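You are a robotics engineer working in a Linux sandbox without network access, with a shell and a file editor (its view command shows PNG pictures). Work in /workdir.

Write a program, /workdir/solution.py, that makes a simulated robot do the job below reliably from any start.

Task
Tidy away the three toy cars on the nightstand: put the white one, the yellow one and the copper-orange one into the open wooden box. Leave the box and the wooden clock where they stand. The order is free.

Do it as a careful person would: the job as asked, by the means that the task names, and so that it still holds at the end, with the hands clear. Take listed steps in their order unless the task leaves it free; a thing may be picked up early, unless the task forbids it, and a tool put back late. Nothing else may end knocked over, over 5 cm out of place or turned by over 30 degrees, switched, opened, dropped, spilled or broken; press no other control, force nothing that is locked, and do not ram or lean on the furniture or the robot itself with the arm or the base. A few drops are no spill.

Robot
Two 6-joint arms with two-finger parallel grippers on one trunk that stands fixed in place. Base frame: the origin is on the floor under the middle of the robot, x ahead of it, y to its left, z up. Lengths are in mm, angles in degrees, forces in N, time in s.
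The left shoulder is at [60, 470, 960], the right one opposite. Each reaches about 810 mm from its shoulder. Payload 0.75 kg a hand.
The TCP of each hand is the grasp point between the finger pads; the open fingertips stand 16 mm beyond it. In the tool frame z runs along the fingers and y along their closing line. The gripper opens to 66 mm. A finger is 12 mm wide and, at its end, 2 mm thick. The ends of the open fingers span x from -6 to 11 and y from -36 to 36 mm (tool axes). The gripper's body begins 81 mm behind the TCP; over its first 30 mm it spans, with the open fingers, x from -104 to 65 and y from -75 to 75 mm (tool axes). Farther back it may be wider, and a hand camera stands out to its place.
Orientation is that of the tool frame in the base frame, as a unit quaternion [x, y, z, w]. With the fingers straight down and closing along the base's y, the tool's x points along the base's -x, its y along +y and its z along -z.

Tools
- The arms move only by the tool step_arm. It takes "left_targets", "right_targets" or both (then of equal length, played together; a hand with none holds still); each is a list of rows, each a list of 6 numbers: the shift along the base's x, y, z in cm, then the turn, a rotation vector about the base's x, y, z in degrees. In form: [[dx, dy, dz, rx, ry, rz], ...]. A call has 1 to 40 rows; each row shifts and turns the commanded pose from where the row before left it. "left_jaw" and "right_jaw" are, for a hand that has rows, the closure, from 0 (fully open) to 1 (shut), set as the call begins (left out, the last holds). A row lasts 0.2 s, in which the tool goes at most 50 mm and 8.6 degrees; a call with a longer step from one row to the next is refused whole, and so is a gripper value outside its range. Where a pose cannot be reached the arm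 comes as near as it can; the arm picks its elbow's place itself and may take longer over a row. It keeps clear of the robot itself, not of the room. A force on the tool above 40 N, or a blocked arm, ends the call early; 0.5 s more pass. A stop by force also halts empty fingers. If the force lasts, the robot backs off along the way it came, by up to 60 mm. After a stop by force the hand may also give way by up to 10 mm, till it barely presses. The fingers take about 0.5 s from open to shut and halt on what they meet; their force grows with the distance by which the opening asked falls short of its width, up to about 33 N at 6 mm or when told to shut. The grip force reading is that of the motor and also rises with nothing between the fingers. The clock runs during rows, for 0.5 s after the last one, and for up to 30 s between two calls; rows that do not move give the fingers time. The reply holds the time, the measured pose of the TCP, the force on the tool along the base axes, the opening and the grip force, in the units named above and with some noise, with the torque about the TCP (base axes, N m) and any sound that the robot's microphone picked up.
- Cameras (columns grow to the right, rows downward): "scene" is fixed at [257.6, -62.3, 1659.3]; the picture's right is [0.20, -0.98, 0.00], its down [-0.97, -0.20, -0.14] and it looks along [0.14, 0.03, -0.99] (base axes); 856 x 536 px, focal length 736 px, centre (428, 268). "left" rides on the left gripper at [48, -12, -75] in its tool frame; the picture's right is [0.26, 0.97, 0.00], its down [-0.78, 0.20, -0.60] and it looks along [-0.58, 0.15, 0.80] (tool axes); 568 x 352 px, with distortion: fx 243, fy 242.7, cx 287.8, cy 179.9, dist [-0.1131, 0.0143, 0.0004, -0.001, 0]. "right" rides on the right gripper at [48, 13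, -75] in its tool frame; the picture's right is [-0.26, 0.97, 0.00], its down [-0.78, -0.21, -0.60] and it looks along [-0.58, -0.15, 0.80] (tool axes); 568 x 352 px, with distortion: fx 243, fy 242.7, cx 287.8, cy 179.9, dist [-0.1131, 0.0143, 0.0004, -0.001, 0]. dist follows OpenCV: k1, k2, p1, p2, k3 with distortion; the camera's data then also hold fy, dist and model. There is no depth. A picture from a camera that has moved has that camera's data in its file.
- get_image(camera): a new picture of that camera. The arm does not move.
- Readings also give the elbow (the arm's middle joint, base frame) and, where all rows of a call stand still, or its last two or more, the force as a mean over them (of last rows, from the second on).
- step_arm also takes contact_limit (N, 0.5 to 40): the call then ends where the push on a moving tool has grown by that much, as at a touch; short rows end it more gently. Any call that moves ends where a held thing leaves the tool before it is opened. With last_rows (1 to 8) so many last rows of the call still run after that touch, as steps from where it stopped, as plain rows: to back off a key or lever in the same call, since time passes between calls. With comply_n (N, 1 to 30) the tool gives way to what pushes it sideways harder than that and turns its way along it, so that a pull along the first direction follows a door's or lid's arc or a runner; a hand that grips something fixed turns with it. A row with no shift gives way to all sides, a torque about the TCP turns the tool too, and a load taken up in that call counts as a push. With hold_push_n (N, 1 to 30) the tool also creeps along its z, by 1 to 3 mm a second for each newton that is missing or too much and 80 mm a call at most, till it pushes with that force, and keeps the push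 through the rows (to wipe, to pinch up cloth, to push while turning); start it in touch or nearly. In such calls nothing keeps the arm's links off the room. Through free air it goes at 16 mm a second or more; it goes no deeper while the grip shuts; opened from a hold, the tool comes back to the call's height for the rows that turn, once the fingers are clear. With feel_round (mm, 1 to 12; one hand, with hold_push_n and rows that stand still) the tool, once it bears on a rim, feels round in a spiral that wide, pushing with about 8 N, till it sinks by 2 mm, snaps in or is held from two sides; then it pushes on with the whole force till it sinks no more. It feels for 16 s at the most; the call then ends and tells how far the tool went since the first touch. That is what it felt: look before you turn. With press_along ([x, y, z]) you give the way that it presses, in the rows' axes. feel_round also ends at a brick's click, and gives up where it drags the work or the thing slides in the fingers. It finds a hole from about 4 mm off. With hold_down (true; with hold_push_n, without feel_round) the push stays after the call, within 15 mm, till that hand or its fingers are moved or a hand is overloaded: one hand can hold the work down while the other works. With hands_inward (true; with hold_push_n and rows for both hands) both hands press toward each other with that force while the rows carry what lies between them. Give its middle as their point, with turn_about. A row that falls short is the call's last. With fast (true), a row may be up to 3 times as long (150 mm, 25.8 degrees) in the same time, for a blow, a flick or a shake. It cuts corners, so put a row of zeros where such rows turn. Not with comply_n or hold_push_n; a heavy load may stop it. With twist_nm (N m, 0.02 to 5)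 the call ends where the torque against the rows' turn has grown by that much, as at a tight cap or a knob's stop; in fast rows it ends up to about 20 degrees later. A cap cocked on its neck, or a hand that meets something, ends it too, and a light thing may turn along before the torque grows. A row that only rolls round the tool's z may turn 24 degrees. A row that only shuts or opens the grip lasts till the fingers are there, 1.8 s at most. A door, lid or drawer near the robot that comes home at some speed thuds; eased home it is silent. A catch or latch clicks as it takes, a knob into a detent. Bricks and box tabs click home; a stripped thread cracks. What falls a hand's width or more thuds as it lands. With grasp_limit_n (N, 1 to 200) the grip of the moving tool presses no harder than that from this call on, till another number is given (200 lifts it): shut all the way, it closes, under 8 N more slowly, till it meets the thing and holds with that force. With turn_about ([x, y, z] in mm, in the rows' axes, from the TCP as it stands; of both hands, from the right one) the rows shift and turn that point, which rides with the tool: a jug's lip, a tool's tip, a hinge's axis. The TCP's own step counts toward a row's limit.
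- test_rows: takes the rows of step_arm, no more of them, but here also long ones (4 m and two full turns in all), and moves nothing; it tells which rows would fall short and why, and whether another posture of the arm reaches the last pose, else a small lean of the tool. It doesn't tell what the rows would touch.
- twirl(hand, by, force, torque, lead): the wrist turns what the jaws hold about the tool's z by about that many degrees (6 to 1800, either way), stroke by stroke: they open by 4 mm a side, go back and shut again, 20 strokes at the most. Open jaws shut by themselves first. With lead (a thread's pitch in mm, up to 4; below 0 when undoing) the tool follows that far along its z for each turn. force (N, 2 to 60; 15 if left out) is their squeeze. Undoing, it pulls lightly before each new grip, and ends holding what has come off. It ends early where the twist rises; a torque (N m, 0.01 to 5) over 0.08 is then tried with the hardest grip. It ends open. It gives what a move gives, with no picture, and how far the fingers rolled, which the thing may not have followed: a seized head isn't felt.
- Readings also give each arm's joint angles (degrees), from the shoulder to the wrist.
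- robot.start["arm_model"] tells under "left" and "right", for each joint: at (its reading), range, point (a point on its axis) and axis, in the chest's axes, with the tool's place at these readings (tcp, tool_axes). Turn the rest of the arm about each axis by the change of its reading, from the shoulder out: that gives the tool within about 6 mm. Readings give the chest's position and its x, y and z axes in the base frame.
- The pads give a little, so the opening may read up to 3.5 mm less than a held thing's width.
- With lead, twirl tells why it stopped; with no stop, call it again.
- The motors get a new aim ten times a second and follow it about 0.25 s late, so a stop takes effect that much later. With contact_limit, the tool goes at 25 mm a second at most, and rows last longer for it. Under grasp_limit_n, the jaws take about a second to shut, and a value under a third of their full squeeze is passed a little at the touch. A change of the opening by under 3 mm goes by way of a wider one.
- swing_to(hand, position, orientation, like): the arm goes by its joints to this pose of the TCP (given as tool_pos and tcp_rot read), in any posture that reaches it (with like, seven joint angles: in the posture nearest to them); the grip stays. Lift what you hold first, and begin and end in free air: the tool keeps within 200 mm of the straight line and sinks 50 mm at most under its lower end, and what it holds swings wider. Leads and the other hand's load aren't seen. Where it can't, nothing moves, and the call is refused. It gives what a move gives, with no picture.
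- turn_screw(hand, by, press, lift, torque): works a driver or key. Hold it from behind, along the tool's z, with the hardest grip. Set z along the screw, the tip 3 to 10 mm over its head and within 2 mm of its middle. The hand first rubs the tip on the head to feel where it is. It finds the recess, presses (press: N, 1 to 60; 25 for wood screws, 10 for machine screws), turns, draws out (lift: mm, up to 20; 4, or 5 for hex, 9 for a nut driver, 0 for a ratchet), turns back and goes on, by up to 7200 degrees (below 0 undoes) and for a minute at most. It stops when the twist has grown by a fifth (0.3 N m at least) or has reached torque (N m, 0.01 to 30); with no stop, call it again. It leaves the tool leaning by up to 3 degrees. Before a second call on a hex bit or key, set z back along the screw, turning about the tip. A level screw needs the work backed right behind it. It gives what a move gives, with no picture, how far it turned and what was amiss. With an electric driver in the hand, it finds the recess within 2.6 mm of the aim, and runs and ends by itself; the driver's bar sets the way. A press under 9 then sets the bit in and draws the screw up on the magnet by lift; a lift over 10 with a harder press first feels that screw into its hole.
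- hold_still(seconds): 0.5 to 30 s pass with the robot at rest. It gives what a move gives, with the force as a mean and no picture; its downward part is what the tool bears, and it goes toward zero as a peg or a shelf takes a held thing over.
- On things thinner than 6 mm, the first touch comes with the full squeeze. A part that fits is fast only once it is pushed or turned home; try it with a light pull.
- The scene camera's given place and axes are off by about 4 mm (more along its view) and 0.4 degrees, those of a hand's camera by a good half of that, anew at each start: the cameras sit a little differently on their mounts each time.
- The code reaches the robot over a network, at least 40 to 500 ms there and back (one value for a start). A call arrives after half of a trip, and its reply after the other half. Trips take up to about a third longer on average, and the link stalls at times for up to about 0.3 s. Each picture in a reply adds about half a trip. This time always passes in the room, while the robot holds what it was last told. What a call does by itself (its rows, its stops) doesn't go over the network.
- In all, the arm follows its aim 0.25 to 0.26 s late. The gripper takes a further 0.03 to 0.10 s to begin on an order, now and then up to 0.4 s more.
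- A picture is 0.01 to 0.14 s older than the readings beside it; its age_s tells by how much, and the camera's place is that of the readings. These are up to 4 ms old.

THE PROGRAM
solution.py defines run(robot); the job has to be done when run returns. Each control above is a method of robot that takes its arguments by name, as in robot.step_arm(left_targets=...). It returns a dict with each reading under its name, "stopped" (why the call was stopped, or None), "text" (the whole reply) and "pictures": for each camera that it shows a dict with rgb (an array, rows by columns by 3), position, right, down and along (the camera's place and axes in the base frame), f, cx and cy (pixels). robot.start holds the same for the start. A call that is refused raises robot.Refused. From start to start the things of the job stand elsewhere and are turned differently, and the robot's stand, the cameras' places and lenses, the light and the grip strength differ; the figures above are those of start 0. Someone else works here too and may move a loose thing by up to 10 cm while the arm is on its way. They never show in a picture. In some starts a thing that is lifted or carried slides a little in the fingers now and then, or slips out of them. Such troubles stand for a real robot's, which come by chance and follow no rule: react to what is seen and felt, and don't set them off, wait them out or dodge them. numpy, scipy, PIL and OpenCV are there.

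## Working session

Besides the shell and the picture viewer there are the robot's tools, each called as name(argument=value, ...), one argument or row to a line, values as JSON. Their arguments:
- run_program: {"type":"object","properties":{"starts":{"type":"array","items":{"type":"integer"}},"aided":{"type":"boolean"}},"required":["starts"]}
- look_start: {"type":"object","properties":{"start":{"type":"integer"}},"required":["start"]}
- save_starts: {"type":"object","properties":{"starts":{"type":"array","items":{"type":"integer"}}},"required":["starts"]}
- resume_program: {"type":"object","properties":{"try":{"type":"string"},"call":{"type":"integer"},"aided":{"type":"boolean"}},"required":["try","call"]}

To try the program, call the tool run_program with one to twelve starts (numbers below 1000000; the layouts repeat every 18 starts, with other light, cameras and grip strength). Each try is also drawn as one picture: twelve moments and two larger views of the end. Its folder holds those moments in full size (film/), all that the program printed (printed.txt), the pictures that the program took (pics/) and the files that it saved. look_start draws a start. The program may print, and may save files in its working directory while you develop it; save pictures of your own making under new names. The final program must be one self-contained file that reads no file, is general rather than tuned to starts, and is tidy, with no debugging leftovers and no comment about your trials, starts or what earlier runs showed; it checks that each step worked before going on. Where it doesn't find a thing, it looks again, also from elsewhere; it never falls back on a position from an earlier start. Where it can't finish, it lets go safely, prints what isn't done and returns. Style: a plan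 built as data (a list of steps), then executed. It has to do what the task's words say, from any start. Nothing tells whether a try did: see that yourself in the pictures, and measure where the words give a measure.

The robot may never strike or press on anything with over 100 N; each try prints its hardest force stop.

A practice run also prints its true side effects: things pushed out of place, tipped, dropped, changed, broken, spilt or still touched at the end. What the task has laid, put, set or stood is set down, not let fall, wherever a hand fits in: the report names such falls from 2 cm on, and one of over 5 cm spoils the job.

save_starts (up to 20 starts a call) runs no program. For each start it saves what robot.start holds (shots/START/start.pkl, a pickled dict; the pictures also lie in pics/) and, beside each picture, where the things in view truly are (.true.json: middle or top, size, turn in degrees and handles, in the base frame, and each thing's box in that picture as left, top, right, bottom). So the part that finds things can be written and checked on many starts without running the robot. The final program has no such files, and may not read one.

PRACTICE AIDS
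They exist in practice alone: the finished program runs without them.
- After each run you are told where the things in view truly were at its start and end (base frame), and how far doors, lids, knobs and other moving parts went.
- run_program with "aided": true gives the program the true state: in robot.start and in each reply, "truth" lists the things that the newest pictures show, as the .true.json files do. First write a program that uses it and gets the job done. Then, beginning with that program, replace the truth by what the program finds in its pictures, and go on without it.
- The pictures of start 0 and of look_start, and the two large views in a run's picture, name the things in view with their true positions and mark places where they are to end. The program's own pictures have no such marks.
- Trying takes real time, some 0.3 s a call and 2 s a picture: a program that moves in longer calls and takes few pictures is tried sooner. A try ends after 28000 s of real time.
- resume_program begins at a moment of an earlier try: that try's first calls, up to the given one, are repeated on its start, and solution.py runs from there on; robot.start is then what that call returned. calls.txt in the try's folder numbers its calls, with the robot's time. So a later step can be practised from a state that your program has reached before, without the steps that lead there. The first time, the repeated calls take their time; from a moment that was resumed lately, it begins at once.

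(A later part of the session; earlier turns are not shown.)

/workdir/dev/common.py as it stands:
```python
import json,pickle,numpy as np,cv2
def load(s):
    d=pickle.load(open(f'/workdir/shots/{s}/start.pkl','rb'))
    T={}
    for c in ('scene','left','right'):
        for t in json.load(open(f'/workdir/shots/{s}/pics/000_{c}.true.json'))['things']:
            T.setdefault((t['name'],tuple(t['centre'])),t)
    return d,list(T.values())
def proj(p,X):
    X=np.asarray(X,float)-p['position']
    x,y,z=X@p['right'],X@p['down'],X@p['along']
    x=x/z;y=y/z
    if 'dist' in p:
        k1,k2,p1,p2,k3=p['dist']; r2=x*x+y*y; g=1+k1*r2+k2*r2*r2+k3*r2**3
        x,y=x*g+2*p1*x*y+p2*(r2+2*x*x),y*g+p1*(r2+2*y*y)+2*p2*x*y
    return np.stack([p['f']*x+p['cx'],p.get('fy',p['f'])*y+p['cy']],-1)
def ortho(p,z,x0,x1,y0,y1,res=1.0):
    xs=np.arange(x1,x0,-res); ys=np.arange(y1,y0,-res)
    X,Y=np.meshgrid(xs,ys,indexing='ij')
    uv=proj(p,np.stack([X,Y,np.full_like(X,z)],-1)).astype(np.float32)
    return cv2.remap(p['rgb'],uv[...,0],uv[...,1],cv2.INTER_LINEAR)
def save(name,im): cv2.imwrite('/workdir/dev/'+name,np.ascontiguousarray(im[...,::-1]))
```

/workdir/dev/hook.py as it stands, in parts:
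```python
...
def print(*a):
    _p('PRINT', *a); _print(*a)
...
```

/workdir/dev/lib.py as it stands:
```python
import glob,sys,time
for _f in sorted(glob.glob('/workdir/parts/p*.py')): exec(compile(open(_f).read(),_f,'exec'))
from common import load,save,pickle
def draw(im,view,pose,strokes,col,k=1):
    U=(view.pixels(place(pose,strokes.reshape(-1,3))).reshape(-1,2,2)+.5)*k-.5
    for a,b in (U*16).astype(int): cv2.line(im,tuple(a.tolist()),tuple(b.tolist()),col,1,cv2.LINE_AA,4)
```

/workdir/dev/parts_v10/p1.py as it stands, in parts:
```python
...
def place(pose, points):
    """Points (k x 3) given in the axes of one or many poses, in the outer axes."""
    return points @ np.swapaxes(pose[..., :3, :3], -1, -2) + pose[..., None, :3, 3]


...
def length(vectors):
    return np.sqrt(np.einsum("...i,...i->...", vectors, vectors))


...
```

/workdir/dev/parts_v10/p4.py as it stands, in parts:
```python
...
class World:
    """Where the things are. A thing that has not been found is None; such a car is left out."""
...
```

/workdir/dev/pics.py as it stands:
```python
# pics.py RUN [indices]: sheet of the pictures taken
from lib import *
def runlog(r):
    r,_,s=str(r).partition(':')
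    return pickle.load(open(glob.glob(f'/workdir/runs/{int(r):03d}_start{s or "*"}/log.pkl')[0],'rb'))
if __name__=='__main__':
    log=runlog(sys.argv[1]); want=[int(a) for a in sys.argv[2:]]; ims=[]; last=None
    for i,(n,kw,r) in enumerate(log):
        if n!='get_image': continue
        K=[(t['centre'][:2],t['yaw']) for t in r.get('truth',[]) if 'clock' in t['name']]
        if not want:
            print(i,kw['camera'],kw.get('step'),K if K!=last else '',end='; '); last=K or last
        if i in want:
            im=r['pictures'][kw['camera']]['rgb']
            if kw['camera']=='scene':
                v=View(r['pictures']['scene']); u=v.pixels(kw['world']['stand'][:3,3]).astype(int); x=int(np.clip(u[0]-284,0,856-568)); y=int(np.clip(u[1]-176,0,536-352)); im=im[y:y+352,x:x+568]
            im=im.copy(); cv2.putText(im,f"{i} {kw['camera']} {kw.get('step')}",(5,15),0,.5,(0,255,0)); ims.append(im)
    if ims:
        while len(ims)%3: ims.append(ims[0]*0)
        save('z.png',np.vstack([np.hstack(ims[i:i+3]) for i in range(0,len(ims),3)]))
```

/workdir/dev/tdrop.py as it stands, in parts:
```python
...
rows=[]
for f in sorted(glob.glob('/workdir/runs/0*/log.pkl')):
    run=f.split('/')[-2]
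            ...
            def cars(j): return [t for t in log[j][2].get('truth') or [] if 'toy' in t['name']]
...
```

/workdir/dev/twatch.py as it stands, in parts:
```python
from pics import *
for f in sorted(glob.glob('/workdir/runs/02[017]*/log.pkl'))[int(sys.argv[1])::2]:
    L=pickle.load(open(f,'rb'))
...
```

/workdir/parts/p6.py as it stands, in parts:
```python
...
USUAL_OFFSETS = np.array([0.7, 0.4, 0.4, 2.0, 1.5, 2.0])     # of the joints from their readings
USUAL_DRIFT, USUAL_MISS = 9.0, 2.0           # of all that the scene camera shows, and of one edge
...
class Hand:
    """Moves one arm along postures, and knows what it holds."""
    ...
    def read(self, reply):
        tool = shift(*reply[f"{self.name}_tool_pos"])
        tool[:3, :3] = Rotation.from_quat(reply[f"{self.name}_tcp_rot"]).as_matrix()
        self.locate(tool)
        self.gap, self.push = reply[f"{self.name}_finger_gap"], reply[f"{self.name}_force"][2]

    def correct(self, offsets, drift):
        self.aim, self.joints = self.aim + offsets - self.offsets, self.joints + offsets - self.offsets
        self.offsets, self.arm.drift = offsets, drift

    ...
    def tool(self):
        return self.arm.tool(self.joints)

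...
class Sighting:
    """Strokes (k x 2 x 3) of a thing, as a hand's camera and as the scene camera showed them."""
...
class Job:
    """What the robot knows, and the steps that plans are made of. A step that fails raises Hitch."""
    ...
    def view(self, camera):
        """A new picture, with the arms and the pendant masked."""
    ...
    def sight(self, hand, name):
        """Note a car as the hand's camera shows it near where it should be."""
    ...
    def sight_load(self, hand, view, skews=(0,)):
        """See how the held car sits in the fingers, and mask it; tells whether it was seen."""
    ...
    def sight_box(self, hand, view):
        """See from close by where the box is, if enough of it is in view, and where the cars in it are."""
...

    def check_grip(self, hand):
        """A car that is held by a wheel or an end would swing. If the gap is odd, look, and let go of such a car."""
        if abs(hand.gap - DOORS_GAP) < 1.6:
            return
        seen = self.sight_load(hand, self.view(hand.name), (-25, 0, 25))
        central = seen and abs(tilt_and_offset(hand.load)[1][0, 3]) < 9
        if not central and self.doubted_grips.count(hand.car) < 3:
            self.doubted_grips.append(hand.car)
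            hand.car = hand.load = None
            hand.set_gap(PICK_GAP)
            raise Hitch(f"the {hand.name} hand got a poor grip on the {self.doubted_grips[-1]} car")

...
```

```bash
cd /workdir/dev; awk -F'[][ ]+' '$2>=182 && $2<=215' ../runs/030_start295/trace.txt | sed 's/ *[0-9]*r\]/]/' | cut -c1-190 | head -70; python pics.py 30:295 | cut -c1-1500
```

```text
[182  413s]   load 0.50 moved [ 8.3  0.  -6.6] yaw 0 pitch 2 err(-3,8|-0)
[182  413s]  sighted box {'loose': True} (511,-131,691|166) err(-3,-3|2) rim 0.19 n 83 moved [ 2. -4. -0.] tilt [0.5 0.3]
[182  413s]   cal drift [-7. -1.] [-0.1  0.1  0.1  0.6  0.5 -0.8] [-0.5  0.1 -0.4  1.6 -0.1 -0.6] rms [1.4 0.8 0.8 0.6 0.7 0.6 0.3 0.7]
[182  413s]  sighted box {'loose': False} (510,-129,691|165) err(-4,-1|1) rim 0.20 n 83 moved [ 0. -2.  0.] tilt [0. 0.]
[182  413s]  cars r0 w (491,-24,709|-171) err(-40,40|-80) 0.17;
[182  413s]  cars r0 y (487,-20,709|-102) err(-44,44|-11) 0.00;
[182  413s]  route r ok x0.03 L10 B23 K64 C31 o80 J9 peak 0.43 to [522. -86. 801.]
[183  419s]    off [-0.6  1.8 -0.1] [ 0.3  0.  -0.1  0.4 -0.2  0.2] gap 26.2
[183  419s] set_down gripz 707.4 restz 715.7 tilt 35->37 cost 0.42
[183  419s]  route r ok x0.13 L21 B9 K51 C4 o70 J5 peak 0.37 to [522. -86. 736.]
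[185  426s]    off [-0.2  0.2 -0.4] [ 0.   0.   0.1  0.3 -0.2 -0.1] gap 26.3
[192  432s]    touch True z 723.6 2.8/9 0.4/10 6.3/7 1.0/9 0.4/11 -1.3/0
[192  432s] let_go
[193  435s]    gap 39.0 -> 39.3
[194  436s]    off [-0.2 -1.1  0.5] [-0.  -0.2  0.4  0.1 -0.2 -0.5] gap 39.3
[194  436s]  route r ok x0.05 L18 B20 K55 C22 o72 J8 peak 0.28 to [522. -85. 801.]
[196  442s]    off [ 0.8 -0.3 -0.4] [-0.1  0.2 -0.2 -0.1  0.3 -0.1] gap 39.3
[196  442s] confirm
[196  442s] park
[196  442s]  route r ok x0.01 L41 B28 K54 C58 o102 J5 peak 0.03 to [ 294. -513.  964.]
[198  449s]    off [-1.8 -1.3 -0.3] [-0.6  0.   0.1  0.2  0.3 -0.4] gap 39.3
[198  449s] look
[199  449s]  box (509,-127,691|165) err(-5,1|1) 0.32
[199  449s]  clock (608,-338,791|2) err(-8,2|2) 0.54
[199  449s]  cars r0 w (516,-174,709|177) err(-4,1|1) 0.64; y (527,-129,709|171) err(-6,1|0) 0.68; c (526,-75,709|70) err(-6,0|0) 0.36;
[199  449s]  cars r180 c (529,-73,709|-26) err(-3,2|84) 0.26;
[199  449s]  cars r90 c (567,-56,709|166) err(35,19|-84) 0.21;
[199  449s]  cars r270 c (522,-78,709|-18) err(-10,-3|-88) 0.23;
[199  449s]  cars r120 c (468,-225,701|-18) err(-52,-50|-14) 0.26;
[199  449s]  cars r240 c (528,-50,709|96) err(-4,25|26) 0.27;
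[199  449s] peek
[200  460s]    gap 66.0 -> 65.7
[200  460s]  route l ok x0.00 L44 B55 K252 C126 o74 J11 peak 0.03 to [421.  -7. 849.]
[204  473s]    off [-0.8 -2.  -2.4] [-0.1  0.5 -0.7 -0.3  0.1 -0.1] gap 65.7
[205  473s]  cars r0 c (509,-65,709|71) err(-23,10|1) 0.41;
[205  473s]  cars r180 c (459,-24,701|74) err(-73,51|4) 0.46;
[205  473s]  cars r90 c (641,-278,701|-27) err(121,-103|-23) 0.33;
[205  473s]  cars r270 c (609,-248,701|-80) err(89,-73|-76) 0.34;
[205  473s]  cars r120 c (601,-244,701|111) err(81,-69|-65) 0.41;
[205  473s]  cars r240 c (605,-249,701|-67) err(85,-74|-63) 0.38;
[205  473s] park
[205  473s]  route l ok x0.00 L44 B55 K251 C125 o70 J10 peak 0.03 to [283. 386. 964.]
[208  489s]    off [-1.1 -0.4 -0.6] [-0.1 -0.1  0.2 -0.  -0.   0.2] gap 65.7
[208  489s] peek
[209  491s]    gap 66.0 -> 65.7
[209  491s]  route l ok x0.00 L115 B138 K344 C182 o83 J10 peak 0.00 to [535.  86. 895.]
[212  501s]    off [ 0.2 -1.1 -1. ] [-0.   0.2 -0.1 -0.5 -0.   0.2] gap 65.7
[213  501s]  cars r0 c (529,-71,709|69) err(-3,4|-1) 0.40;
[213  501s]  cars r180 c (528,-68,709|71) err(-4,7|1) 0.27;
[213  501s]  cars r90 c (552,-59,709|6) err(20,16|-64) 0.21;
[213  501s]  cars r270 c (527,-66,709|-23) err(-5,9|87) 0.24;
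[213  501s]  cars r120 c (527,-74,709|167) err(-5,1|-83) 0.25;
[213  501s]  cars r240 c (525,-76,709|-105) err(-7,-1|5) 0.25;
[213  501s] park
[213  501s]  route l ok x0.00 L115 B137 K343 C180 o83 J10 peak 0.00 to [283. 386. 964.]
[215  513s]    off [-2.4 -1.6 -2.6] [-0.4  0.1  0.5 -0.2 -0.2 -0.4] gap 65.7
[215  513s] peek
1 scene find_room [([616.0, -340.0], -90.0)]; 6 scene find_room ; 7 scene look ; 13 scene watch_box ; 14 right choose_grip ; 16 right close_in ; 29 right choose_place ; 52 right confirm ; 57 scene look ; 61 scene watch_box ; 62 right choose_grip ; 67 scene look ; 71 scene watch_box ; 72 right choose_grip ; 75 right close_in ; 93 right choose_place ; 117 scene look ; 121 scene watch_box ; 122 left choose_grip ; 124 left close_in ; 149 left confirm ; 152 scene look ; 157 scene watch_box ; 158 right choose_grip ; 160 right close_in ; 182 right choose_place ; 199 scene look ; 205 left peek ; 213 left peek ; 219 right peek ; 226 right peek ; 233 left peek ; 241 right peek ; 251 left peek ; 256 right peek ; 260 right peek ; 265 left peek ; 268 scene look ; 274 left peek ; 282 left peek ; 290 right peek ; 297 right peek ; 304 right peek ; 312 left peek ; 320 left peek ; 328 right peek ; 334 left peek ; 340 left peek ; 
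```

```bash
cd /workdir/dev; python pics.py 30:295 182 199 205 213 219 226; cp z.png z1.png; python pics.py 30:249 35 53 126 129 147 221
```

```text
(no output)
```

View /workdir/dev/z1.png

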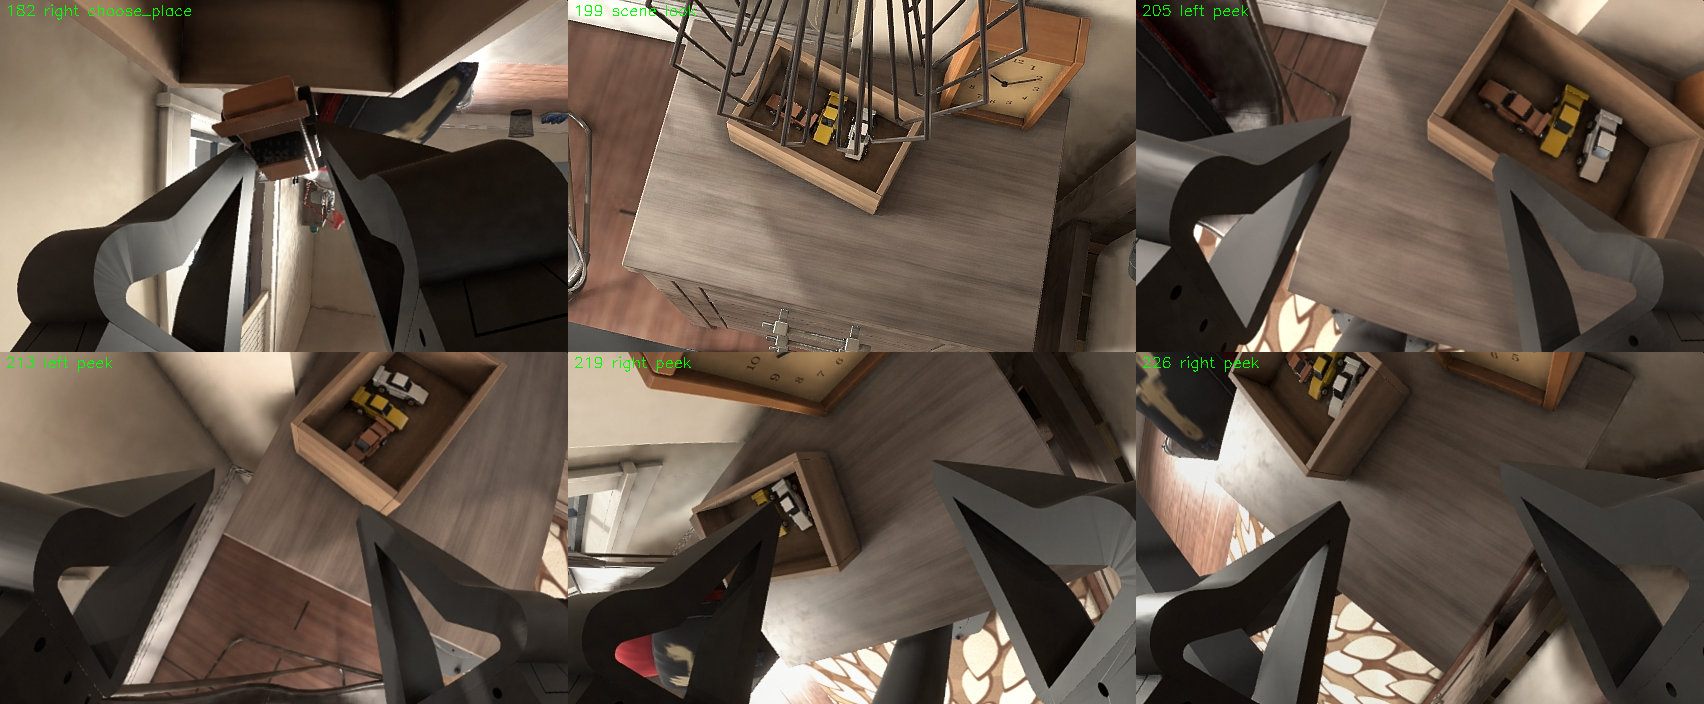

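View /workdir/dev/z.png

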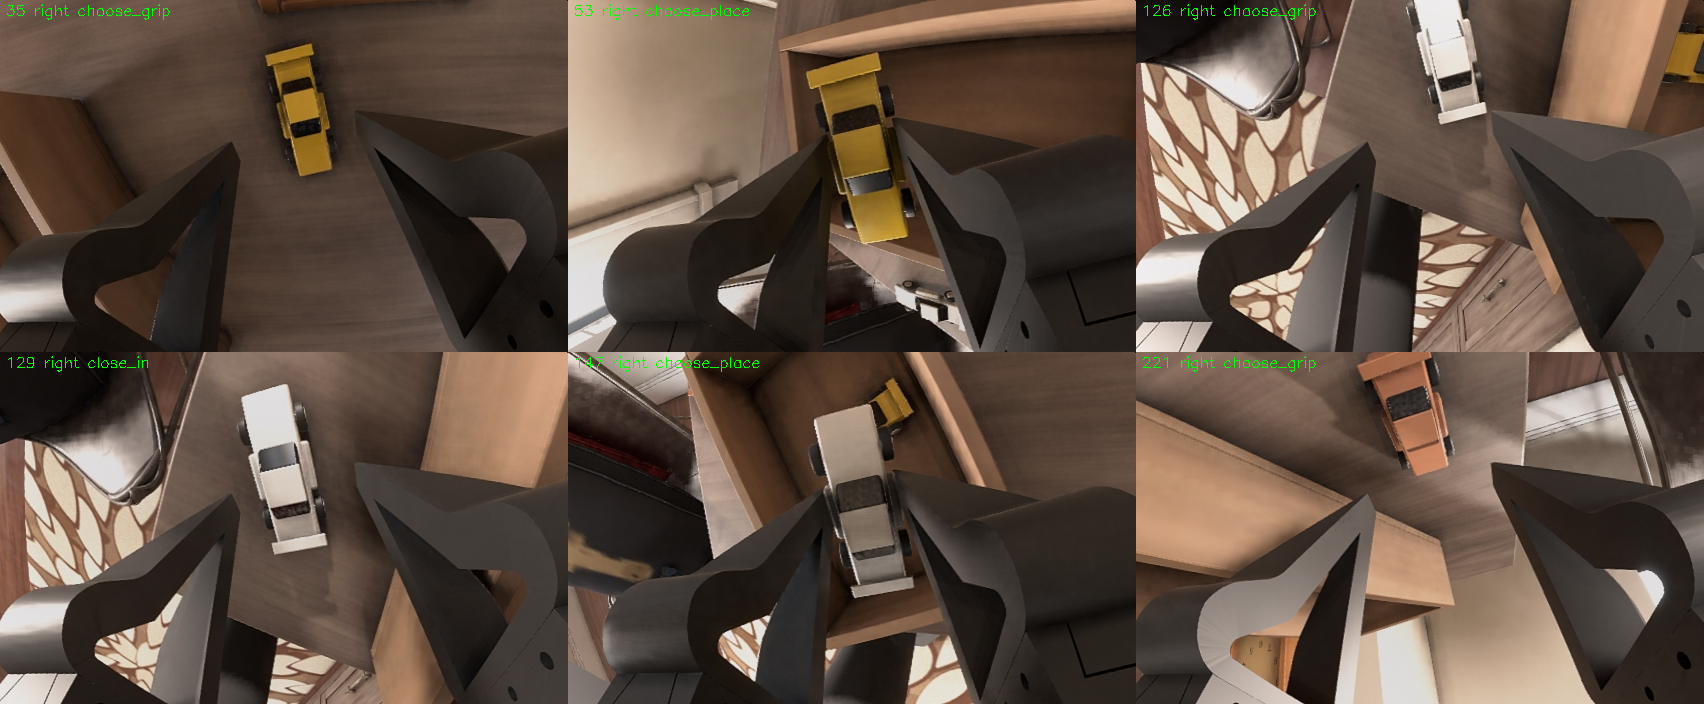

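```bash
cd /workdir/dev; cat replay.py; cat ed.py; ls ../runs | tr '\n' ' '; cat ../parts/p3.py
```

```text
# helpers: rebuild a Job from the pictures of a try without a log
from tplan import *
import json
def pic(run,name):
    d=json.load(open(f'/workdir/runs/{run}/pics/{name}.json')); d['rgb']=cv2.imread(f'/workdir/runs/{run}/pics/{name}.png')[...,::-1]; return d
class Fake:
    def __init__(s,run):
        s.run=run; s.start=pickle.load(open(f'/workdir/shots/{run.split("start")[1]}/start.pkl','rb')); s.next=None
    def get_image(s,camera): return {'pictures':{camera:pic(s.run,s.next)}}
def rebuilt(run,first,*scenes):
    r=Fake(run); job=Job(r); r.next='001_scene'; job.find_room()
    Hand.follow=lambda h,p,pace=0:(setattr(h,'aim',p[-1]),setattr(h,'joints',p[-1]))
    for h in job.hands.values(): job.park(h)
    r.next=first; job.find_room()
    for s in scenes: r.next=s; job.look()
    return job
def F(P): return 'None' if P is None else f"({P[0,3]:.0f},{P[1,3]:.0f},{P[2,3]:.0f}|{yaw_of(P):.0f})"
def tool_of(job,hand,name): return View(pic(job.robot.run,name)).pose@inverse(job.hands[hand].own_view.pose)
def desc(job,r): return r and f'{r.car} {r.hand} cost {r.cost:.2f} tilt {r.tilt:.0f}->{r.rest.tilts:.0f} grip {F(r.grip)} rest {F(r.rest.spots)} {"BOX" if job.world.in_box(r.rest.spots[:3,3]) else "TOW %d/%d"%(r.hold.gap,r.hold.overhang) if not r.lifted else "relay"}'
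def sub(f,a,b):
    f='/workdir/parts/'+f+'.py' if '.' not in f else f
    s=open(f).read(); assert s.count(a)==1,(f,a,s.count(a)); open(f,'w').write(s.replace(a,b))
def between(f,a,z,b):
    f='/workdir/parts/'+f+'.py' if '.' not in f else f
    s=open(f).read(); assert s.count(a)==1,(f,a,s.count(a)); i=s.index(a); j=s.index(z,i+1); open(f,'w').write(s[:i]+b+s[j:])
002_start3 003_start3 004_start16 004_start4 006_start10 007_start0 007_start13 008_start7 008_start9 009_start12 009_start15 009_start16 009_start27 010_start12 011_start12 012_start12 012_start27 012_start6 013_start37 013_start38 013_start39 013_start40 013_start41 013_start44 013_start46 013_start47 013_start50 013_start53 014_start41 014_start44 014_start45 014_start50 015_start54 015_start60 015_start61 015_start63 015_start67 015_start69 016_start41 016_start61 016_start72 016_start73 016_start74 016_start75 017_start76 017_start77 017_start78 017_start79 017_start80 017_start81 017_start82 017_start83 017_start84 017_start85 017_start86 017_start88 018_start82 019_start90 019_start91 020_start100 020_start101 020_start102 020_start103 020_start92 020_start93 020_start94 020_start95 020_start96 020_start97 020_start98 020_start99 021_start104 021_start105 021_start106 021_start107 021_start108 021_start109 021_start110 021_start111 021_start112 021_start113 021_start114 021_start115 022_start200 022_start201 022_start202 022_start203 022_start204 022_start205 022_start206 022_start207 022_start208 022_start209 022_start210 022_start211 023_start206 025_start220 025_start226 025_start232 026_start220 026_start226 027_start240 027_start241 027_start242 027_start243 027_start249 027_start261 027_start267 027_start279 028_start220 028_start226 029_start220 029_start226 030_start240 030_start249 030_start288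 030_start289 030_start290 030_start291 030_start292 030_start293 030_start294 030_start295 030_start296 030_start297 # ---------------------------------------------------------------- pictures

CHANNEL_WEIGHT = np.array([1.0, 4.0, 2.5], np.float32)


def blurred(image, sigma):
    return cv2.GaussianBlur(image, (0, 0), sigma)


class View:
    """One picture with its camera, and a mask of the pixels that nothing near the lens covers."""

    def __init__(self, picture):
        self.pose = np.eye(4)
        self.pose[:3] = np.column_stack([picture[key] for key in ("right", "down", "along", "position")])
        self.focal = np.array([picture["f"], picture.get("fy", picture["f"])])
        self.centre = np.array([picture["cx"], picture["cy"]])
        self.dist = np.array(picture.get("dist", np.zeros(5)), float)
        red, green, blue = np.moveaxis(np.log(picture["rgb"].astype(np.float32) + 8), -1, 0)
        self.colour = np.dstack([(red + green + blue) / 3, red - green, green - blue])
        self.clear = np.ones(red.shape, np.float32)
        self.wood = None
        self.edge_maps, self.moment_maps = {}, {}

    @property
    def eye(self):
        return self.pose[:3, 3]

    def pixels(self, points):
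        seen = local(self.pose, points).astype(np.float32)
        depth = np.maximum(seen[..., 2], 1)
        x, y = np.clip(seen[..., 0] / depth, -3, 3), np.clip(seen[..., 1] / depth, -3, 3)
        if self.dist.any():
            k1, k2, p1, p2, k3 = self.dist.tolist()
            r2 = x * x + y * y
            gain = 1 + r2 * (k1 + r2 * (k2 + r2 * k3))
            x, y = (x * gain + 2 * p1 * x * y + p2 * (r2 + 2 * x * x),
                    y * gain + 2 * p2 * x * y + p1 * (r2 + 2 * y * y))
        return (np.stack([x, y], -1) * self.focal + self.centre).astype(np.float32)

    def scale(self, point):
        """Pixels for one mm at this point."""
        return self.focal[0] / max(local(self.pose, point)[2], 20)

    def sees(self, points):
        return (self.read(self.clear, self.pixels(points)) > 0.99) & (local(self.pose, points)[..., 2] > 20)

    @staticmethod
    def read(image, pixels):
        """The image at these pixels; zero outside it."""
        flat = pixels.reshape(-1, 2)
        padded = np.zeros(((len(flat) // 1024 + 1) * 1024, 2), np.float32)
        padded[:len(flat)] = flat
        values = cv2.remap(image, padded.reshape(-1, 1024, 2), None, cv2.INTER_LINEAR)
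        return values.reshape(len(padded), -1)[:len(flat)].reshape(pixels.shape[:-1] + image.shape[2:])

    def cover(self, points):
        """Mask what the convex hull of these points hides."""
        cv2.fillConvexPoly(self.clear, cv2.convexHull(self.pixels(points).round().astype(np.int32)), 0)
        self.edge_maps, self.moment_maps = {}, {}

    def cover_line(self, ends, width):
        a, b = (self.pixels(ends) * 16).round().astype(int).tolist()
        cv2.line(self.clear, a, b, 0, max(round(width * self.scale(ends[0])), 1), shift=4)
        self.edge_maps, self.moment_maps = {}, {}

    def cover_balls(self, middles, radii):
        corners = unit(combinations([-1, 0, 1], [-1, 0, 1], [-1, 0, 1]))
        for middle, radius in zip(middles, radii):
            if local(self.pose, middle)[2] > radius:
                self.cover(middle + radius * corners)

    def moments(self, blur):
        """For each pixel its blurred colour, the square of that, and 1; zeros where it is masked."""
        blur = round(max(blur, 0.4) * 3) / 3
        if blur not in self.moment_maps:
            clear = self.clear[..., None]
            colour = blurred((self.colour - self.wood) * CHANNEL_WEIGHT * clear, blur)
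            colour /= blurred(self.clear, blur)[..., None] + 1e-3
            self.moment_maps[blur] = np.dstack([colour, length(colour) ** 2, clear]) * clear
        return self.moment_maps[blur]

    def edges(self, blur):
        """The direction of the edges about each pixel, as a vector at twice their angle."""
        if not self.edge_maps:
            smooth = blurred(self.colour, 0.9) * CHANNEL_WEIGHT
            across, down = (cv2.Sobel(smooth, cv2.CV_32F, *order, scale=1 / 8) for order in ((1, 0), (0, 1)))
            power = (across ** 2 + down ** 2).sum(-1)
            doubled = np.dstack([(down ** 2 - across ** 2).sum(-1), -2 * (across * down).sum(-1)])
            weight = self.clear / (np.sqrt(power) + 1e-6) / (np.sqrt(power) + 0.05)
            self.edge_maps[0] = doubled * weight[..., None]
        if blur not in self.edge_maps:
            self.edge_maps[blur] = blurred(self.edge_maps[0], blur) - blurred(self.edge_maps[0], 3 * blur + 5)
        return self.edge_maps[blur]

    def edge_fit(self, poses, strokes, blur):
        """For each pose, how well the short strokes (k x 2 x 3) of a model lie on edges of the picture."""
        edges, scores = self.edges(round(max(blur, 0.6), 1)), []
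        for some in np.array_split(poses, 1 + len(poses) * len(strokes) // 100000):
            ends = self.pixels(place(some, strokes.reshape(-1, 3))).reshape(len(some), -1, 2, 2)
            found = self.read(edges, (ends[:, :, 0] + ends[:, :, 1]) / 2)
            u, v = np.moveaxis(ends[:, :, 1] - ends[:, :, 0], -1, 0)
            agree = (found[..., 0] * (u * u - v * v) + found[..., 1] * 2 * u * v) / (u * u + v * v + 1e-9)
            scores.append(agree.mean(1))
        return np.concatenate(scores)


def strokes_along(corners, spacing, closed=True):
    """Cut a line through these corners into strokes."""
    corners = np.array(corners, float)
    strokes = []
    for a, b in list(zip(corners, np.roll(corners, -1, 0)))[:None if closed else -1]:
        marks = np.linspace(a, b, max(round(length(b - a) / spacing), 1) + 1)
        strokes.append(np.stack([marks[:-1], marks[1:]], 1))
    return np.concatenate(strokes)


def rectangle(half, z):
    return np.array([(sx * half[0], sy * half[1], z) for sx, sy in ((1, 1), (-1, 1), (-1, -1), (1, -1))], float)


def block_strokes(half, low, high, spacing):
    rings = rectangle(half, low), rectangle(half, high)
    return np.concatenate([strokes_along(ring, spacing) for ring in rings]
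                          + [strokes_along(pair, spacing, False) for pair in zip(*rings)])


def in_sight(view, pose, strokes, solids):
    """The strokes that the thing's own solids do not hide."""
    eye = local(pose, view.eye)
    rays = strokes.mean(1) - eye
    return strokes[cast(solids, eye, unit(rays))[0] > length(rays) - 2]


def lamp_strokes(spacing):
    wire = np.column_stack([LAMP_WIRE[:, 0], np.zeros(len(LAMP_WIRE)), LAMP_WIRE[:, 1]])
    loop = strokes_along(wire, spacing, False).reshape(-1, 3)
    return place(turn(2, np.arange(LAMP_LOOPS) * 360 / LAMP_LOOPS), loop).reshape(-1, 2, 3)
```

```bash
cd /workdir/dev; cat > tsight.py <<'EOF'
from pics import *
import re,os
os.makedirs('sight',exist_ok=True)
fs=sorted(glob.glob('/workdir/runs/02[017]*/log.pkl')+glob.glob('/workdir/runs/03*/log.pkl'))
for f in fs[int(sys.argv[1])::2]:
    run=f.split('/')[-2]
    if os.path.exists(f'sight/{run}.pkl'): continue
    L=pickle.load(open(f,'rb'))
    moves=[(int(m[1]),m[2]) for m in re.finditer(r'\[ *(\d+) .*\] MOVE (\w+)',open(f.replace('log.pkl','trace.txt')).read())]
    class R: pass
    R.start=L[0][2]; job=Job(R); fresh=False; out=[]; truth0=None
    for i,(n,kw,r) in enumerate(L):
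        step=kw.get('step'); car=([None]+[c for k,c in moves if k<i])[-1]
        if step in('lift','tow','roll','check_grip'): job.charted.pop(car,None)
        if n!='get_image': continue
        if step=='look': fresh=True; truth0=r.get('truth'); continue
        if kw.get('world') is None or step=='find_room': continue
        job.world=W=World(**kw['world']); job.room_known=True
        if fresh: job.charted={'box':W.box,**W.cars}; fresh=False; look=i
        if step not in('choose_grip','close_in','confirm','choose_place'): continue
        for nm,h in job.hands.items():
            d=kw['hands'][nm]; h.joints=d['joints']; h.aim=h.joints; h.offsets=d['offsets']; h.gap=d['gap']; h.arm.drift=kw['drift']; h.car=d['car']; h.load=d['load']
        R.get_image=staticmethod(lambda camera:r); h=job.hands[kw['camera']]; k=len(job.sightings)
        try:
            if step=='choose_place':
                name='box'; v=job.view(h.name); job.sight_load(h,v); W.cars={}; job.sight_box(h,v)
            else:
                name=car
                if name in job.charted: job.sight(h,car)
        except Hitch: pass
        for s in job.sightings[k:]:
            key='box' if name=='box' else 'toy'; P=job.charted[name]
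            near=lambda T:min([np.array(t['centre'][:2]) for t in T or [] if key in t['name']] or [np.full(2,np.nan)],key=lambda c:np.hypot(*(c-P[:2,3])))
            out.append(dict(i=i,hand=h.name,name=name,look=look,reading=s.reading,seen=s.seen,charted=s.charted,moved=np.hypot(*(near(truth0)-near(r.get('truth'))))))
    pickle.dump(dict(start={k:v for k,v in R.start.items()},sightings=out),open(f'sight/{run}.pkl','wb'))
    print(run,len(out),[round(o['moved']) for o in out if o['moved']>2],flush=True)
EOF
export OMP_NUM_THREADS=1 OPENBLAS_NUM_THREADS=1; (python tsight.py 0 > s0.txt 2>&1 &  python tsight.py 1 > s1.txt 2>&1; wait); cat s0.txt s1.txt | tr '\n' ';'
```

```text
020_start100 7 [];020_start102 17 [];020_start92 4 [];020_start94 9 [];020_start96 10 [];020_start98 11 [];021_start104 11 [];021_start106 9 [];021_start108 11 [];021_start110 8 [];021_start112 11 [];021_start114 6 [];027_start240 18 [];027_start242 13 [];027_start249 7 [];027_start267 7 [];030_start240 11 [];030_start288 11 [];030_start290 12 [];030_start292 13 [];030_start294 14 [];030_start296 17 [];020_start101 12 [];020_start103 13 [];020_start93 15 [];020_start95 11 [];020_start97 13 [];020_start99 12 [];021_start105 10 [];021_start107 11 [];021_start109 6 [];021_start111 11 [];021_start113 7 [];021_start115 9 [];027_start241 9 [];027_start243 11 [];027_start261 13 [];027_start279 11 [];030_start249 14 [35, 35, 35];030_start289 11 [];030_start291 12 [];030_start293 11 [];030_start295 11 [];030_start297 13 [];
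```

```bash
cd /workdir/dev; cat > tcal.py <<'EOF'
from lib import *
def soften(m,s=1.5): return m*np.sqrt(2/(1+np.sqrt(1+(m/s)**2)))
def fit(hands,S,quad):
    def misses(errors):
        for hand, offsets in zip(hands, errors[2:].reshape(-1, 6)):
            hand.correct(offsets * USUAL_OFFSETS, np.append(errors[:2] * USUAL_DRIFT, 0.0))
        return np.concatenate([errors if quad else soften(errors), *[soften(s.misses() / USUAL_MISS) for s in S]])
    r=least_squares(misses,np.zeros(14)); misses(r.x); return 2*r.cost,r.x
def runs():
    for f in sorted(glob.glob('sight/*.pkl')):
        D=pickle.load(open(f,'rb'))
        class R: start=D['start']
        H={n:Hand(R,n) for n in('left','right')}
        yield f[6:-4],H,D['sightings']
if __name__=='__main__':
  np.set_printoptions(suppress=True,linewidth=200)
  for run,H,O in runs():
    S=[Sighting(H[o['hand']],o['reading'],o['seen'],o['charted']) for o in O]; c0=0; out=[]
    fit(H.values(),[],1)
    for k,o in enumerate(O):
        pre=np.sqrt((S[k].misses()**2).mean())
        c,x=fit(H.values(),S[:k+1],1); out.append(f"{o['name'][0]}{c-c0:.0f}/{pre:.0f}"); c0=c
    print(run[:3]+run[9:],' '.join(out),'max',np.abs(x).max().round(1))
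EOF
export OMP_NUM_THREADS=1 OPENBLAS_NUM_THREADS=1; python tcal.py
cat > tmoves.py <<'EOF'
from pics import *
out=[]
for f in sorted(glob.glob('/workdir/runs/0*/log.pkl')):
    L=pickle.load(open(f,'rb')); last=None
    for i,(n,kw,r) in enumerate(L):
        if n!='get_image' or not r.get('truth'): continue
        if kw.get('step')=='look': last=r['truth']
        if kw.get('step') in('watch_box','choose_grip','close_in') and last:
            for t in r['truth']:
                c=[np.hypot(*np.subtract(t['centre'],u['centre'])[:2]) for u in last if u['name']==t['name']]
                if c and min(c)>4 and ('toy' in t['name'] or 'box' in t['name'] or 'clock' in t['name']): out.append((f.split('/')[-2],t['name'][:8],round(min(c))))
print(sorted((d,n) for _,n,d in set(out)))
EOF
python tmoves.py
```

```text
020100 w1/6 w1/1 b3/3 b5/1 y1/1 y1/1 b9/2 max 1.0
020101 w0/3 w0/1 b0/1 c2/4 c1/1 c1/1 c1/1 c3/2 c2/1 b6/1 y1/1 y1/1 max 1.0
020102 y1/9 y2/2 b2/3 w1/5 w1/1 w8/4 w3/1 w12/6 w2/1 b21/3 c0/1 c0/0 c1/1 c1/1 c0/0 c0/0 b12/2 max 1.7
020103 w0/6 w1/1 b4/6 b5/2 b3/2 y6/4 y1/1 b8/2 c1/4 c1/1 c2/1 c2/1 b14/2 max 1.9
02092 y1/7 y2/2 b3/3 b7/3 max 1.6
02093 y1/8 y1/1 y0/1 y0/0 y4/2 y2/1 b3/2 c0/2 c4/2 c4/2 c2/1 b3/1 w4/2 w4/2 b5/2 max 0.9
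02094 y1/7 y2/2 b1/3 w0/1 w0/0 b5/1 c0/1 c0/1 b3/1 max 1.2
02095 y1/8 y1/2 b2/2 w1/4 w3/2 b2/1 c2/5 c2/1 c1/1 c0/1 b3/1 max 1.4
02096 w2/6 w1/1 b3/2 c3/10 c1/1 c1/1 c1/1 b7/2 y10/3 y4/2 max 1.1
02097 w0/3 w0/1 w0/1 w0/0 b9/5 y3/2 y2/1 b4/1 c1/4 c1/1 c1/1 c2/1 b8/1 max 1.9
02098 y1/4 y1/1 b6/8 w1/1 w0/0 b7/2 c8/12 c2/1 c19/4 c12/3 b8/2 max 1.8
02099 w1/6 w0/0 b2/4 c2/1 c1/1 b1/1 y26/6 y8/3 y6/2 y6/2 y2/1 b5/2 max 2.1
021104 y1/6 y2/2 b3/2 w2/4 w2/1 w0/1 w2/2 b27/3 c6/3 c1/1 b5/1 max 2.3
021105 w1/8 w1/1 b2/2 y2/7 c4/2 c2/1 b2/1 y12/10 y1/1 b4/2 max 2.2
021106 w5/13 w3/2 b5/3 y0/1 y0/0 b3/1 c2/1 c1/1 b3/1 max 2.0
021107 y2/8 y1/1 b3/4 w1/4 w0/0 b27/4 c5/13 c2/1 c0/1 c0/0 b18/3 max 2.3
021108 w1/8 w0/1 b1/1 y3/3 y1/1 b6/2 c1/2 c3/2 c14/4 c4/2 b13/3 max 1.2
021109 y1/7 y1/1 b4/3 w6/3 w3/2 b3/1 max 1.5
021110 c1/6 c0/1 b5/2 y8/7 y1/1 b2/1 w19/5 w9/3 max 1.8
021111 y1/4 y1/1 b2/2 c1/5 c3/2 c2/1 c1/1 b2/1 w5/2 w6/2 b3/1 max 1.0
021112 y1/7 y1/1 b5/2 w0/2 w0/1 b29/4 c3/6 c3/2 c11/4 c4/2 b8/3 max 1.2
021113 y1/2 y1/1 b7/3 w1/5 w0/0 b5/1 b6/2 max 1.5
021114 w2/7 w1/1 b5/3 b4/1 y2/1 y2/1 max 1.3
021115 w0/2 w0/1 c0/3 c1/1 c4/4 c1/1 y2/4 y1/1 b13/5 max 1.0
027240 w1/6 w0/0 c0/4 c0/1 c1/1 c0/0 y2/2 y1/1 y0/1 y0/1 y0/1 y1/1 b6/2 c6/6 c3/2 c6/2 c3/1 b19/3 max 1.8
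027241 w0/4 w0/0 b4/6 b1/1 c0/2 c1/1 c9/4 c2/1 b11/2 max 0.8
027242 y1/4 y1/1 b3/5 w1/8 w0/1 w1/3 w0/1 b4/1 c12/10 c2/1 c6/2 c2/1 b17/3 max 2.7
027243 w0/6 w0/0 b1/4 c6/2 c3/1 b3/1 y2/1 y2/1 y4/2 y2/1 b6/2 max 1.7
027249 w2/8 w1/3 w0/0 b6/3 b5/5 b1/1 b3/1 max 1.3
027261 w0/1 w0/0 w0/0 w0/0 b1/2 c2/2 c1/1 b1/1 y0/1 y1/1 y3/1 y1/1 b1/1 max 1.4
027267 w2/9 w0/0 b4/3 y4/3 y1/1 b2/1 b1/6 max 1.3
027279 c0/3 c0/0 b1/1 w1/2 w0/1 b1/1 y2/2 y1/1 y1/1 y0/1 b2/1 max 0.7
030240 w1/6 w0/0 b3/2 c2/5 c1/1 c2/1 c1/1 b2/1 y7/3 y1/1 b3/1 max 1.2
030249 b5/9 w2/8 w0/1 w95/24 w7/3 w4/2 b41/6 c50/8 c74/11 c100/14 c69/11 c16/3 c35/5 b16/2 max 5.2
030288 y0/3 y0/0 b3/2 w3/5 w0/0 b3/1 c1/4 c2/2 c6/2 c3/2 b1/1 max 1.1
030289 y2/4 y3/2 y0/1 y0/1 b11/5 w21/5 w7/3 b14/3 c3/2 c2/1 b11/2 max 1.2
030290 y1/6 y1/1 y2/2 y2/1 y3/2 y1/1 b3/1 w3/7 w2/1 w1/2 w1/1 b20/3 max 1.4
030291 y0/2 y1/1 b2/4 b17/3 w2/1 w1/1 b25/3 c2/7 c2/2 c13/4 c4/2 b68/6 max 2.6
030292 y1/3 y1/1 b12/4 c1/1 c2/1 c2/5 c0/1 b4/1 w3/3 w1/1 w0/0 w0/0 b6/1 max 1.9
030293 y0/4 y1/1 b7/3 c5/6 c1/1 b1/0 w3/4 w6/3 w10/3 w4/2 b10/3 max 1.4
030294 w1/4 w0/1 w6/3 w3/2 w1/8 w2/1 w1/1 w1/1 b4/2 c2/1 c3/1 c0/0 c2/1 b19/3 max 1.7
030295 w1/7 w0/1 b3/4 y10/5 y1/1 b3/1 c0/3 c2/1 c1/1 c0/1 b4/1 max 0.9
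030296 y2/10 y1/1 y2/1 y1/1 y1/4 y0/0 y0/1 y0/0 b6/2 w4/10 w1/1 w0/1 w0/0 b3/1 c0/0 c1/1 b2/1 max 1.7
030297 c3/11 c1/1 b1/1 w3/5 w0/1 w2/1 w0/1 b10/2 y0/1 y0/0 y7/2 y4/2 b2/1 max 2.1Traceback (most recent call last):
  File "/workdir/dev/tmoves.py", line 5, in <module>
    for i,(n,kw,r) in enumerate(L):
          ^^^^^^^^
ValueError: not enough values to unpack (expected 3, got 2)
```

```bash
cd /workdir/dev; sed -i "s#runs/0\*/log.pkl#runs/0[123]*/log.pkl#" tmoves.py; python tmoves.py
```

```text
[(4, 'wooden c'), (5, 'wooden c'), (17, 'toy car'), (34, 'toy car'), (35, 'toy car'), (44, 'toy car'), (45, 'toy car'), (54, 'toy car'), (57, 'toy car'), (57, 'toy car'), (57, 'wooden b'), (59, 'toy car'), (59, 'toy car'), (60, 'wooden b'), (62, 'toy car'), (63, 'toy car'), (64, 'toy car'), (66, 'toy car'), (70, 'toy car'), (70, 'toy car'), (72, 'toy car'), (74, 'toy car'), (74, 'toy car'), (74, 'toy car'), (74, 'toy car'), (77, 'toy car'), (77, 'toy car'), (77, 'toy car'), (78, 'toy car'), (79, 'toy car'), (79, 'toy car'), (80, 'toy car'), (83, 'toy car'), (84, 'toy car'), (88, 'toy car'), (88, 'toy car'), (89, 'toy car'), (91, 'toy car'), (96, 'toy car'), (96, 'toy car'), (100, 'toy car'), (106, 'toy car'), (109, 'toy car'), (118, 'toy car'), (118, 'toy car'), (121, 'toy car'), (121, 'toy car')]
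```

```bash
cd /workdir/dev; cat > tcal2.py <<'EOF'
from tcal import *
rng=np.random.default_rng(int(sys.argv[1]))
def play(H,S,G,mode,D=40):
    fit(H.values(),[],1); keep=[]; pre=[]; post=[]
    for k in range(len(S)):
        pre.append(np.sqrt((S[k].misses()**2).mean())); keep.append(k)
        if mode==2:
            ch=[[j for j in keep if G[j]!=g] for g in {None,*[G[j] for j in keep]}]
            keep=min(ch,key=lambda c:fit(H.values(),[S[j] for j in c],1)[0]+D*np.sqrt(len(keep)-len(c)))
        fit(H.values(),[S[j] for j in keep],mode>0); post.append(np.sqrt((S[k].misses()**2).mean()))
    return np.array(pre),np.array(post),keep
for run,H,O in list(runs())[int(sys.argv[1])::4]:
    G=[(o['name'],o['look']) for o in O]; cars=sorted({g for g in G[:-4] if g[0]!='box'})
    if not cars: continue
    g=cars[rng.integers(len(cars))]; a=rng.uniform(0,6.28); d=33*np.array([np.cos(a),np.sin(a),0])
    if run=='030_start249': d*=0; g=G[3]
    S=[Sighting(H[o['hand']],o['reading'],o['seen'],o['charted']+d*(gg==g)) for o,gg in zip(O,G)]
    later=np.array([k>G.index(g) and G[k]!=g for k in range(len(G))]); s=f'{run} {G.index(g)} '
    for mode in(0,1,2):
        t=time.time(); pre,post,keep=play(H,S,G,mode); s+=f' | {pre[later].max():.0f} {post[later].max():.1f}'
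    print(s,'dropped',[('BAD' if G[k]==g else 'good') for k in range(len(G)) if k not in keep],round(time.time()-t),flush=True)
EOF
export OMP_NUM_THREADS=1 OPENBLAS_NUM_THREADS=1; (python tcal2.py 0 > s0.txt 2>&1 &  python tcal2.py 1 > s1.txt 2>&1; wait); cat s0.txt s1.txt
```

```text
020_start100 0  | 21 3.5 | 22 2.3 | 22 21.6 dropped ['good', 'good', 'good', 'good', 'good'] 1
020_start96 5  | 7 2.0 | 6 2.0 | 4 1.3 dropped ['BAD', 'BAD'] 7
021_start104 3  | 3 1.6 | 4 1.6 | 4 1.6 dropped [] 13
021_start108 6  | 4 2.5 | 4 2.5 | 4 2.5 dropped [] 12
021_start112 0  | 22 9.0 | 23 9.1 | 23 22.7 dropped ['BAD', 'BAD', 'good'] 7
027_start240 10  | 8 2.3 | 8 2.3 | 6 1.7 dropped ['BAD', 'BAD'] 26
027_start249 1  | 26 4.3 | 27 3.2 | 27 26.9 dropped ['good', 'good', 'good'] 2
030_start240 3  | 5 2.1 | 5 2.4 | 5 2.4 dropped [] 9
030_start290 4  | 10 1.2 | 10 1.2 | 8 1.3 dropped ['BAD', 'BAD'] 7
030_start294 2  | 52 12.4 | 26 10.2 | 7 1.4 dropped ['BAD', 'BAD'] 10
020_start101 5  | 8 1.9 | 3 1.7 | 2 1.2 dropped ['BAD', 'BAD'] 9
020_start93 0  | 22 4.7 | 22 4.6 | 23 23.0 dropped ['good', 'good', 'good', 'good', 'good', 'good', 'good', 'good', 'good', 'good', 'good'] 6
020_start97 5  | 37 3.4 | 7 1.8 | 5 1.0 dropped ['BAD', 'BAD'] 11
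021_start105 3  | 29 2.2 | 30 2.2 | 15 0.7 dropped ['BAD'] 9
021_start109 0  | 11 5.9 | 11 6.1 | 11 1.8 dropped ['BAD', 'BAD'] 2
021_start113 0  | 26 5.2 | 23 3.3 | 23 22.9 dropped ['BAD', 'BAD', 'good'] 2
027_start241 0  | 22 13.9 | 18 13.4 | 18 1.5 dropped ['BAD', 'BAD'] 4
027_start261 2  | 80 1.3 | 65 1.4 | 2 1.2 dropped ['BAD', 'BAD'] 8
030_start249 3  | 15 13.1 | 14 13.0 | 5 3.7 dropped ['BAD', 'BAD', 'BAD', 'good'] 10
030_start291 4  | 11 4.0 | 8 4.6 | 7 6.9 dropped ['BAD', 'BAD', 'good'] 9
030_start295 6  | 1 0.7 | 1 0.7 | 1 0.7 dropped [] 13
```

```bash
cd /workdir/dev; cat > tcal3.py <<'EOF'
from tcal import *
first=[];rest=[]
for run,H,O in runs():
    if run=='030_start249': continue
    S=[Sighting(H[o['hand']],o['reading'],o['seen'],o['charted']) for o in O]
    for k,o in enumerate(O):
        if o['name']=='box' or (k and O[k-1]['look']==o['look']): continue
        fit(H.values(),S[:k],1); h=S[k].hand
        cam=h.arm.tool(o['reading']+h.offsets)@h.own_view.pose
        c=o['charted'].mean((0,1)); p=place(cam,o['seen'].mean((0,1))[None])[0]; e=cam[:3,3]; p=e+(p-e)*(c[2]-e[2])/(p[2]-e[2])
        (rest if any(q['hand']==o['hand'] for q in O[:k]) else first).append(round(length(p-c)))
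print(sorted(first));print(sorted(rest))
EOF
export OMP_NUM_THREADS=1 OPENBLAS_NUM_THREADS=1; python tcal3.py
```

```text
[1, 2, 2, 2, 3, 3, 3, 4, 4, 4, 4, 5, 5, 5, 5, 5, 5, 5, 5, 6, 6, 6, 6, 6, 6, 6, 6, 6, 6, 6, 7, 7, 7, 7, 8, 8, 8, 8, 8, 9, 9, 9, 9, 9, 9, 9, 9, 10, 10, 10, 10, 11, 11, 11, 11, 11, 12, 12, 12, 12, 12, 12, 12, 13, 14, 14, 15, 16, 18, 18, 18]
[0, 0, 0, 0, 0, 1, 1, 1, 1, 1, 1, 1, 1, 1, 1, 1, 1, 1, 1, 1, 1, 1, 1, 1, 1, 1, 1, 1, 1, 1, 1, 2, 2, 2, 2, 2, 2, 2, 2, 2, 2, 2, 2, 2, 2, 2, 2, 2, 2, 2, 3, 3, 3, 3, 3, 3, 3, 3, 3, 3, 3, 4, 4, 4, 4, 4, 4, 4, 4, 4, 4, 4, 4, 5, 5, 5, 5, 5, 5, 6, 6, 6, 6, 6, 6, 6, 6, 7, 7, 7, 7, 7, 7, 8, 8, 8, 9, 9, 9, 10, 10, 11, 14, 18]
```

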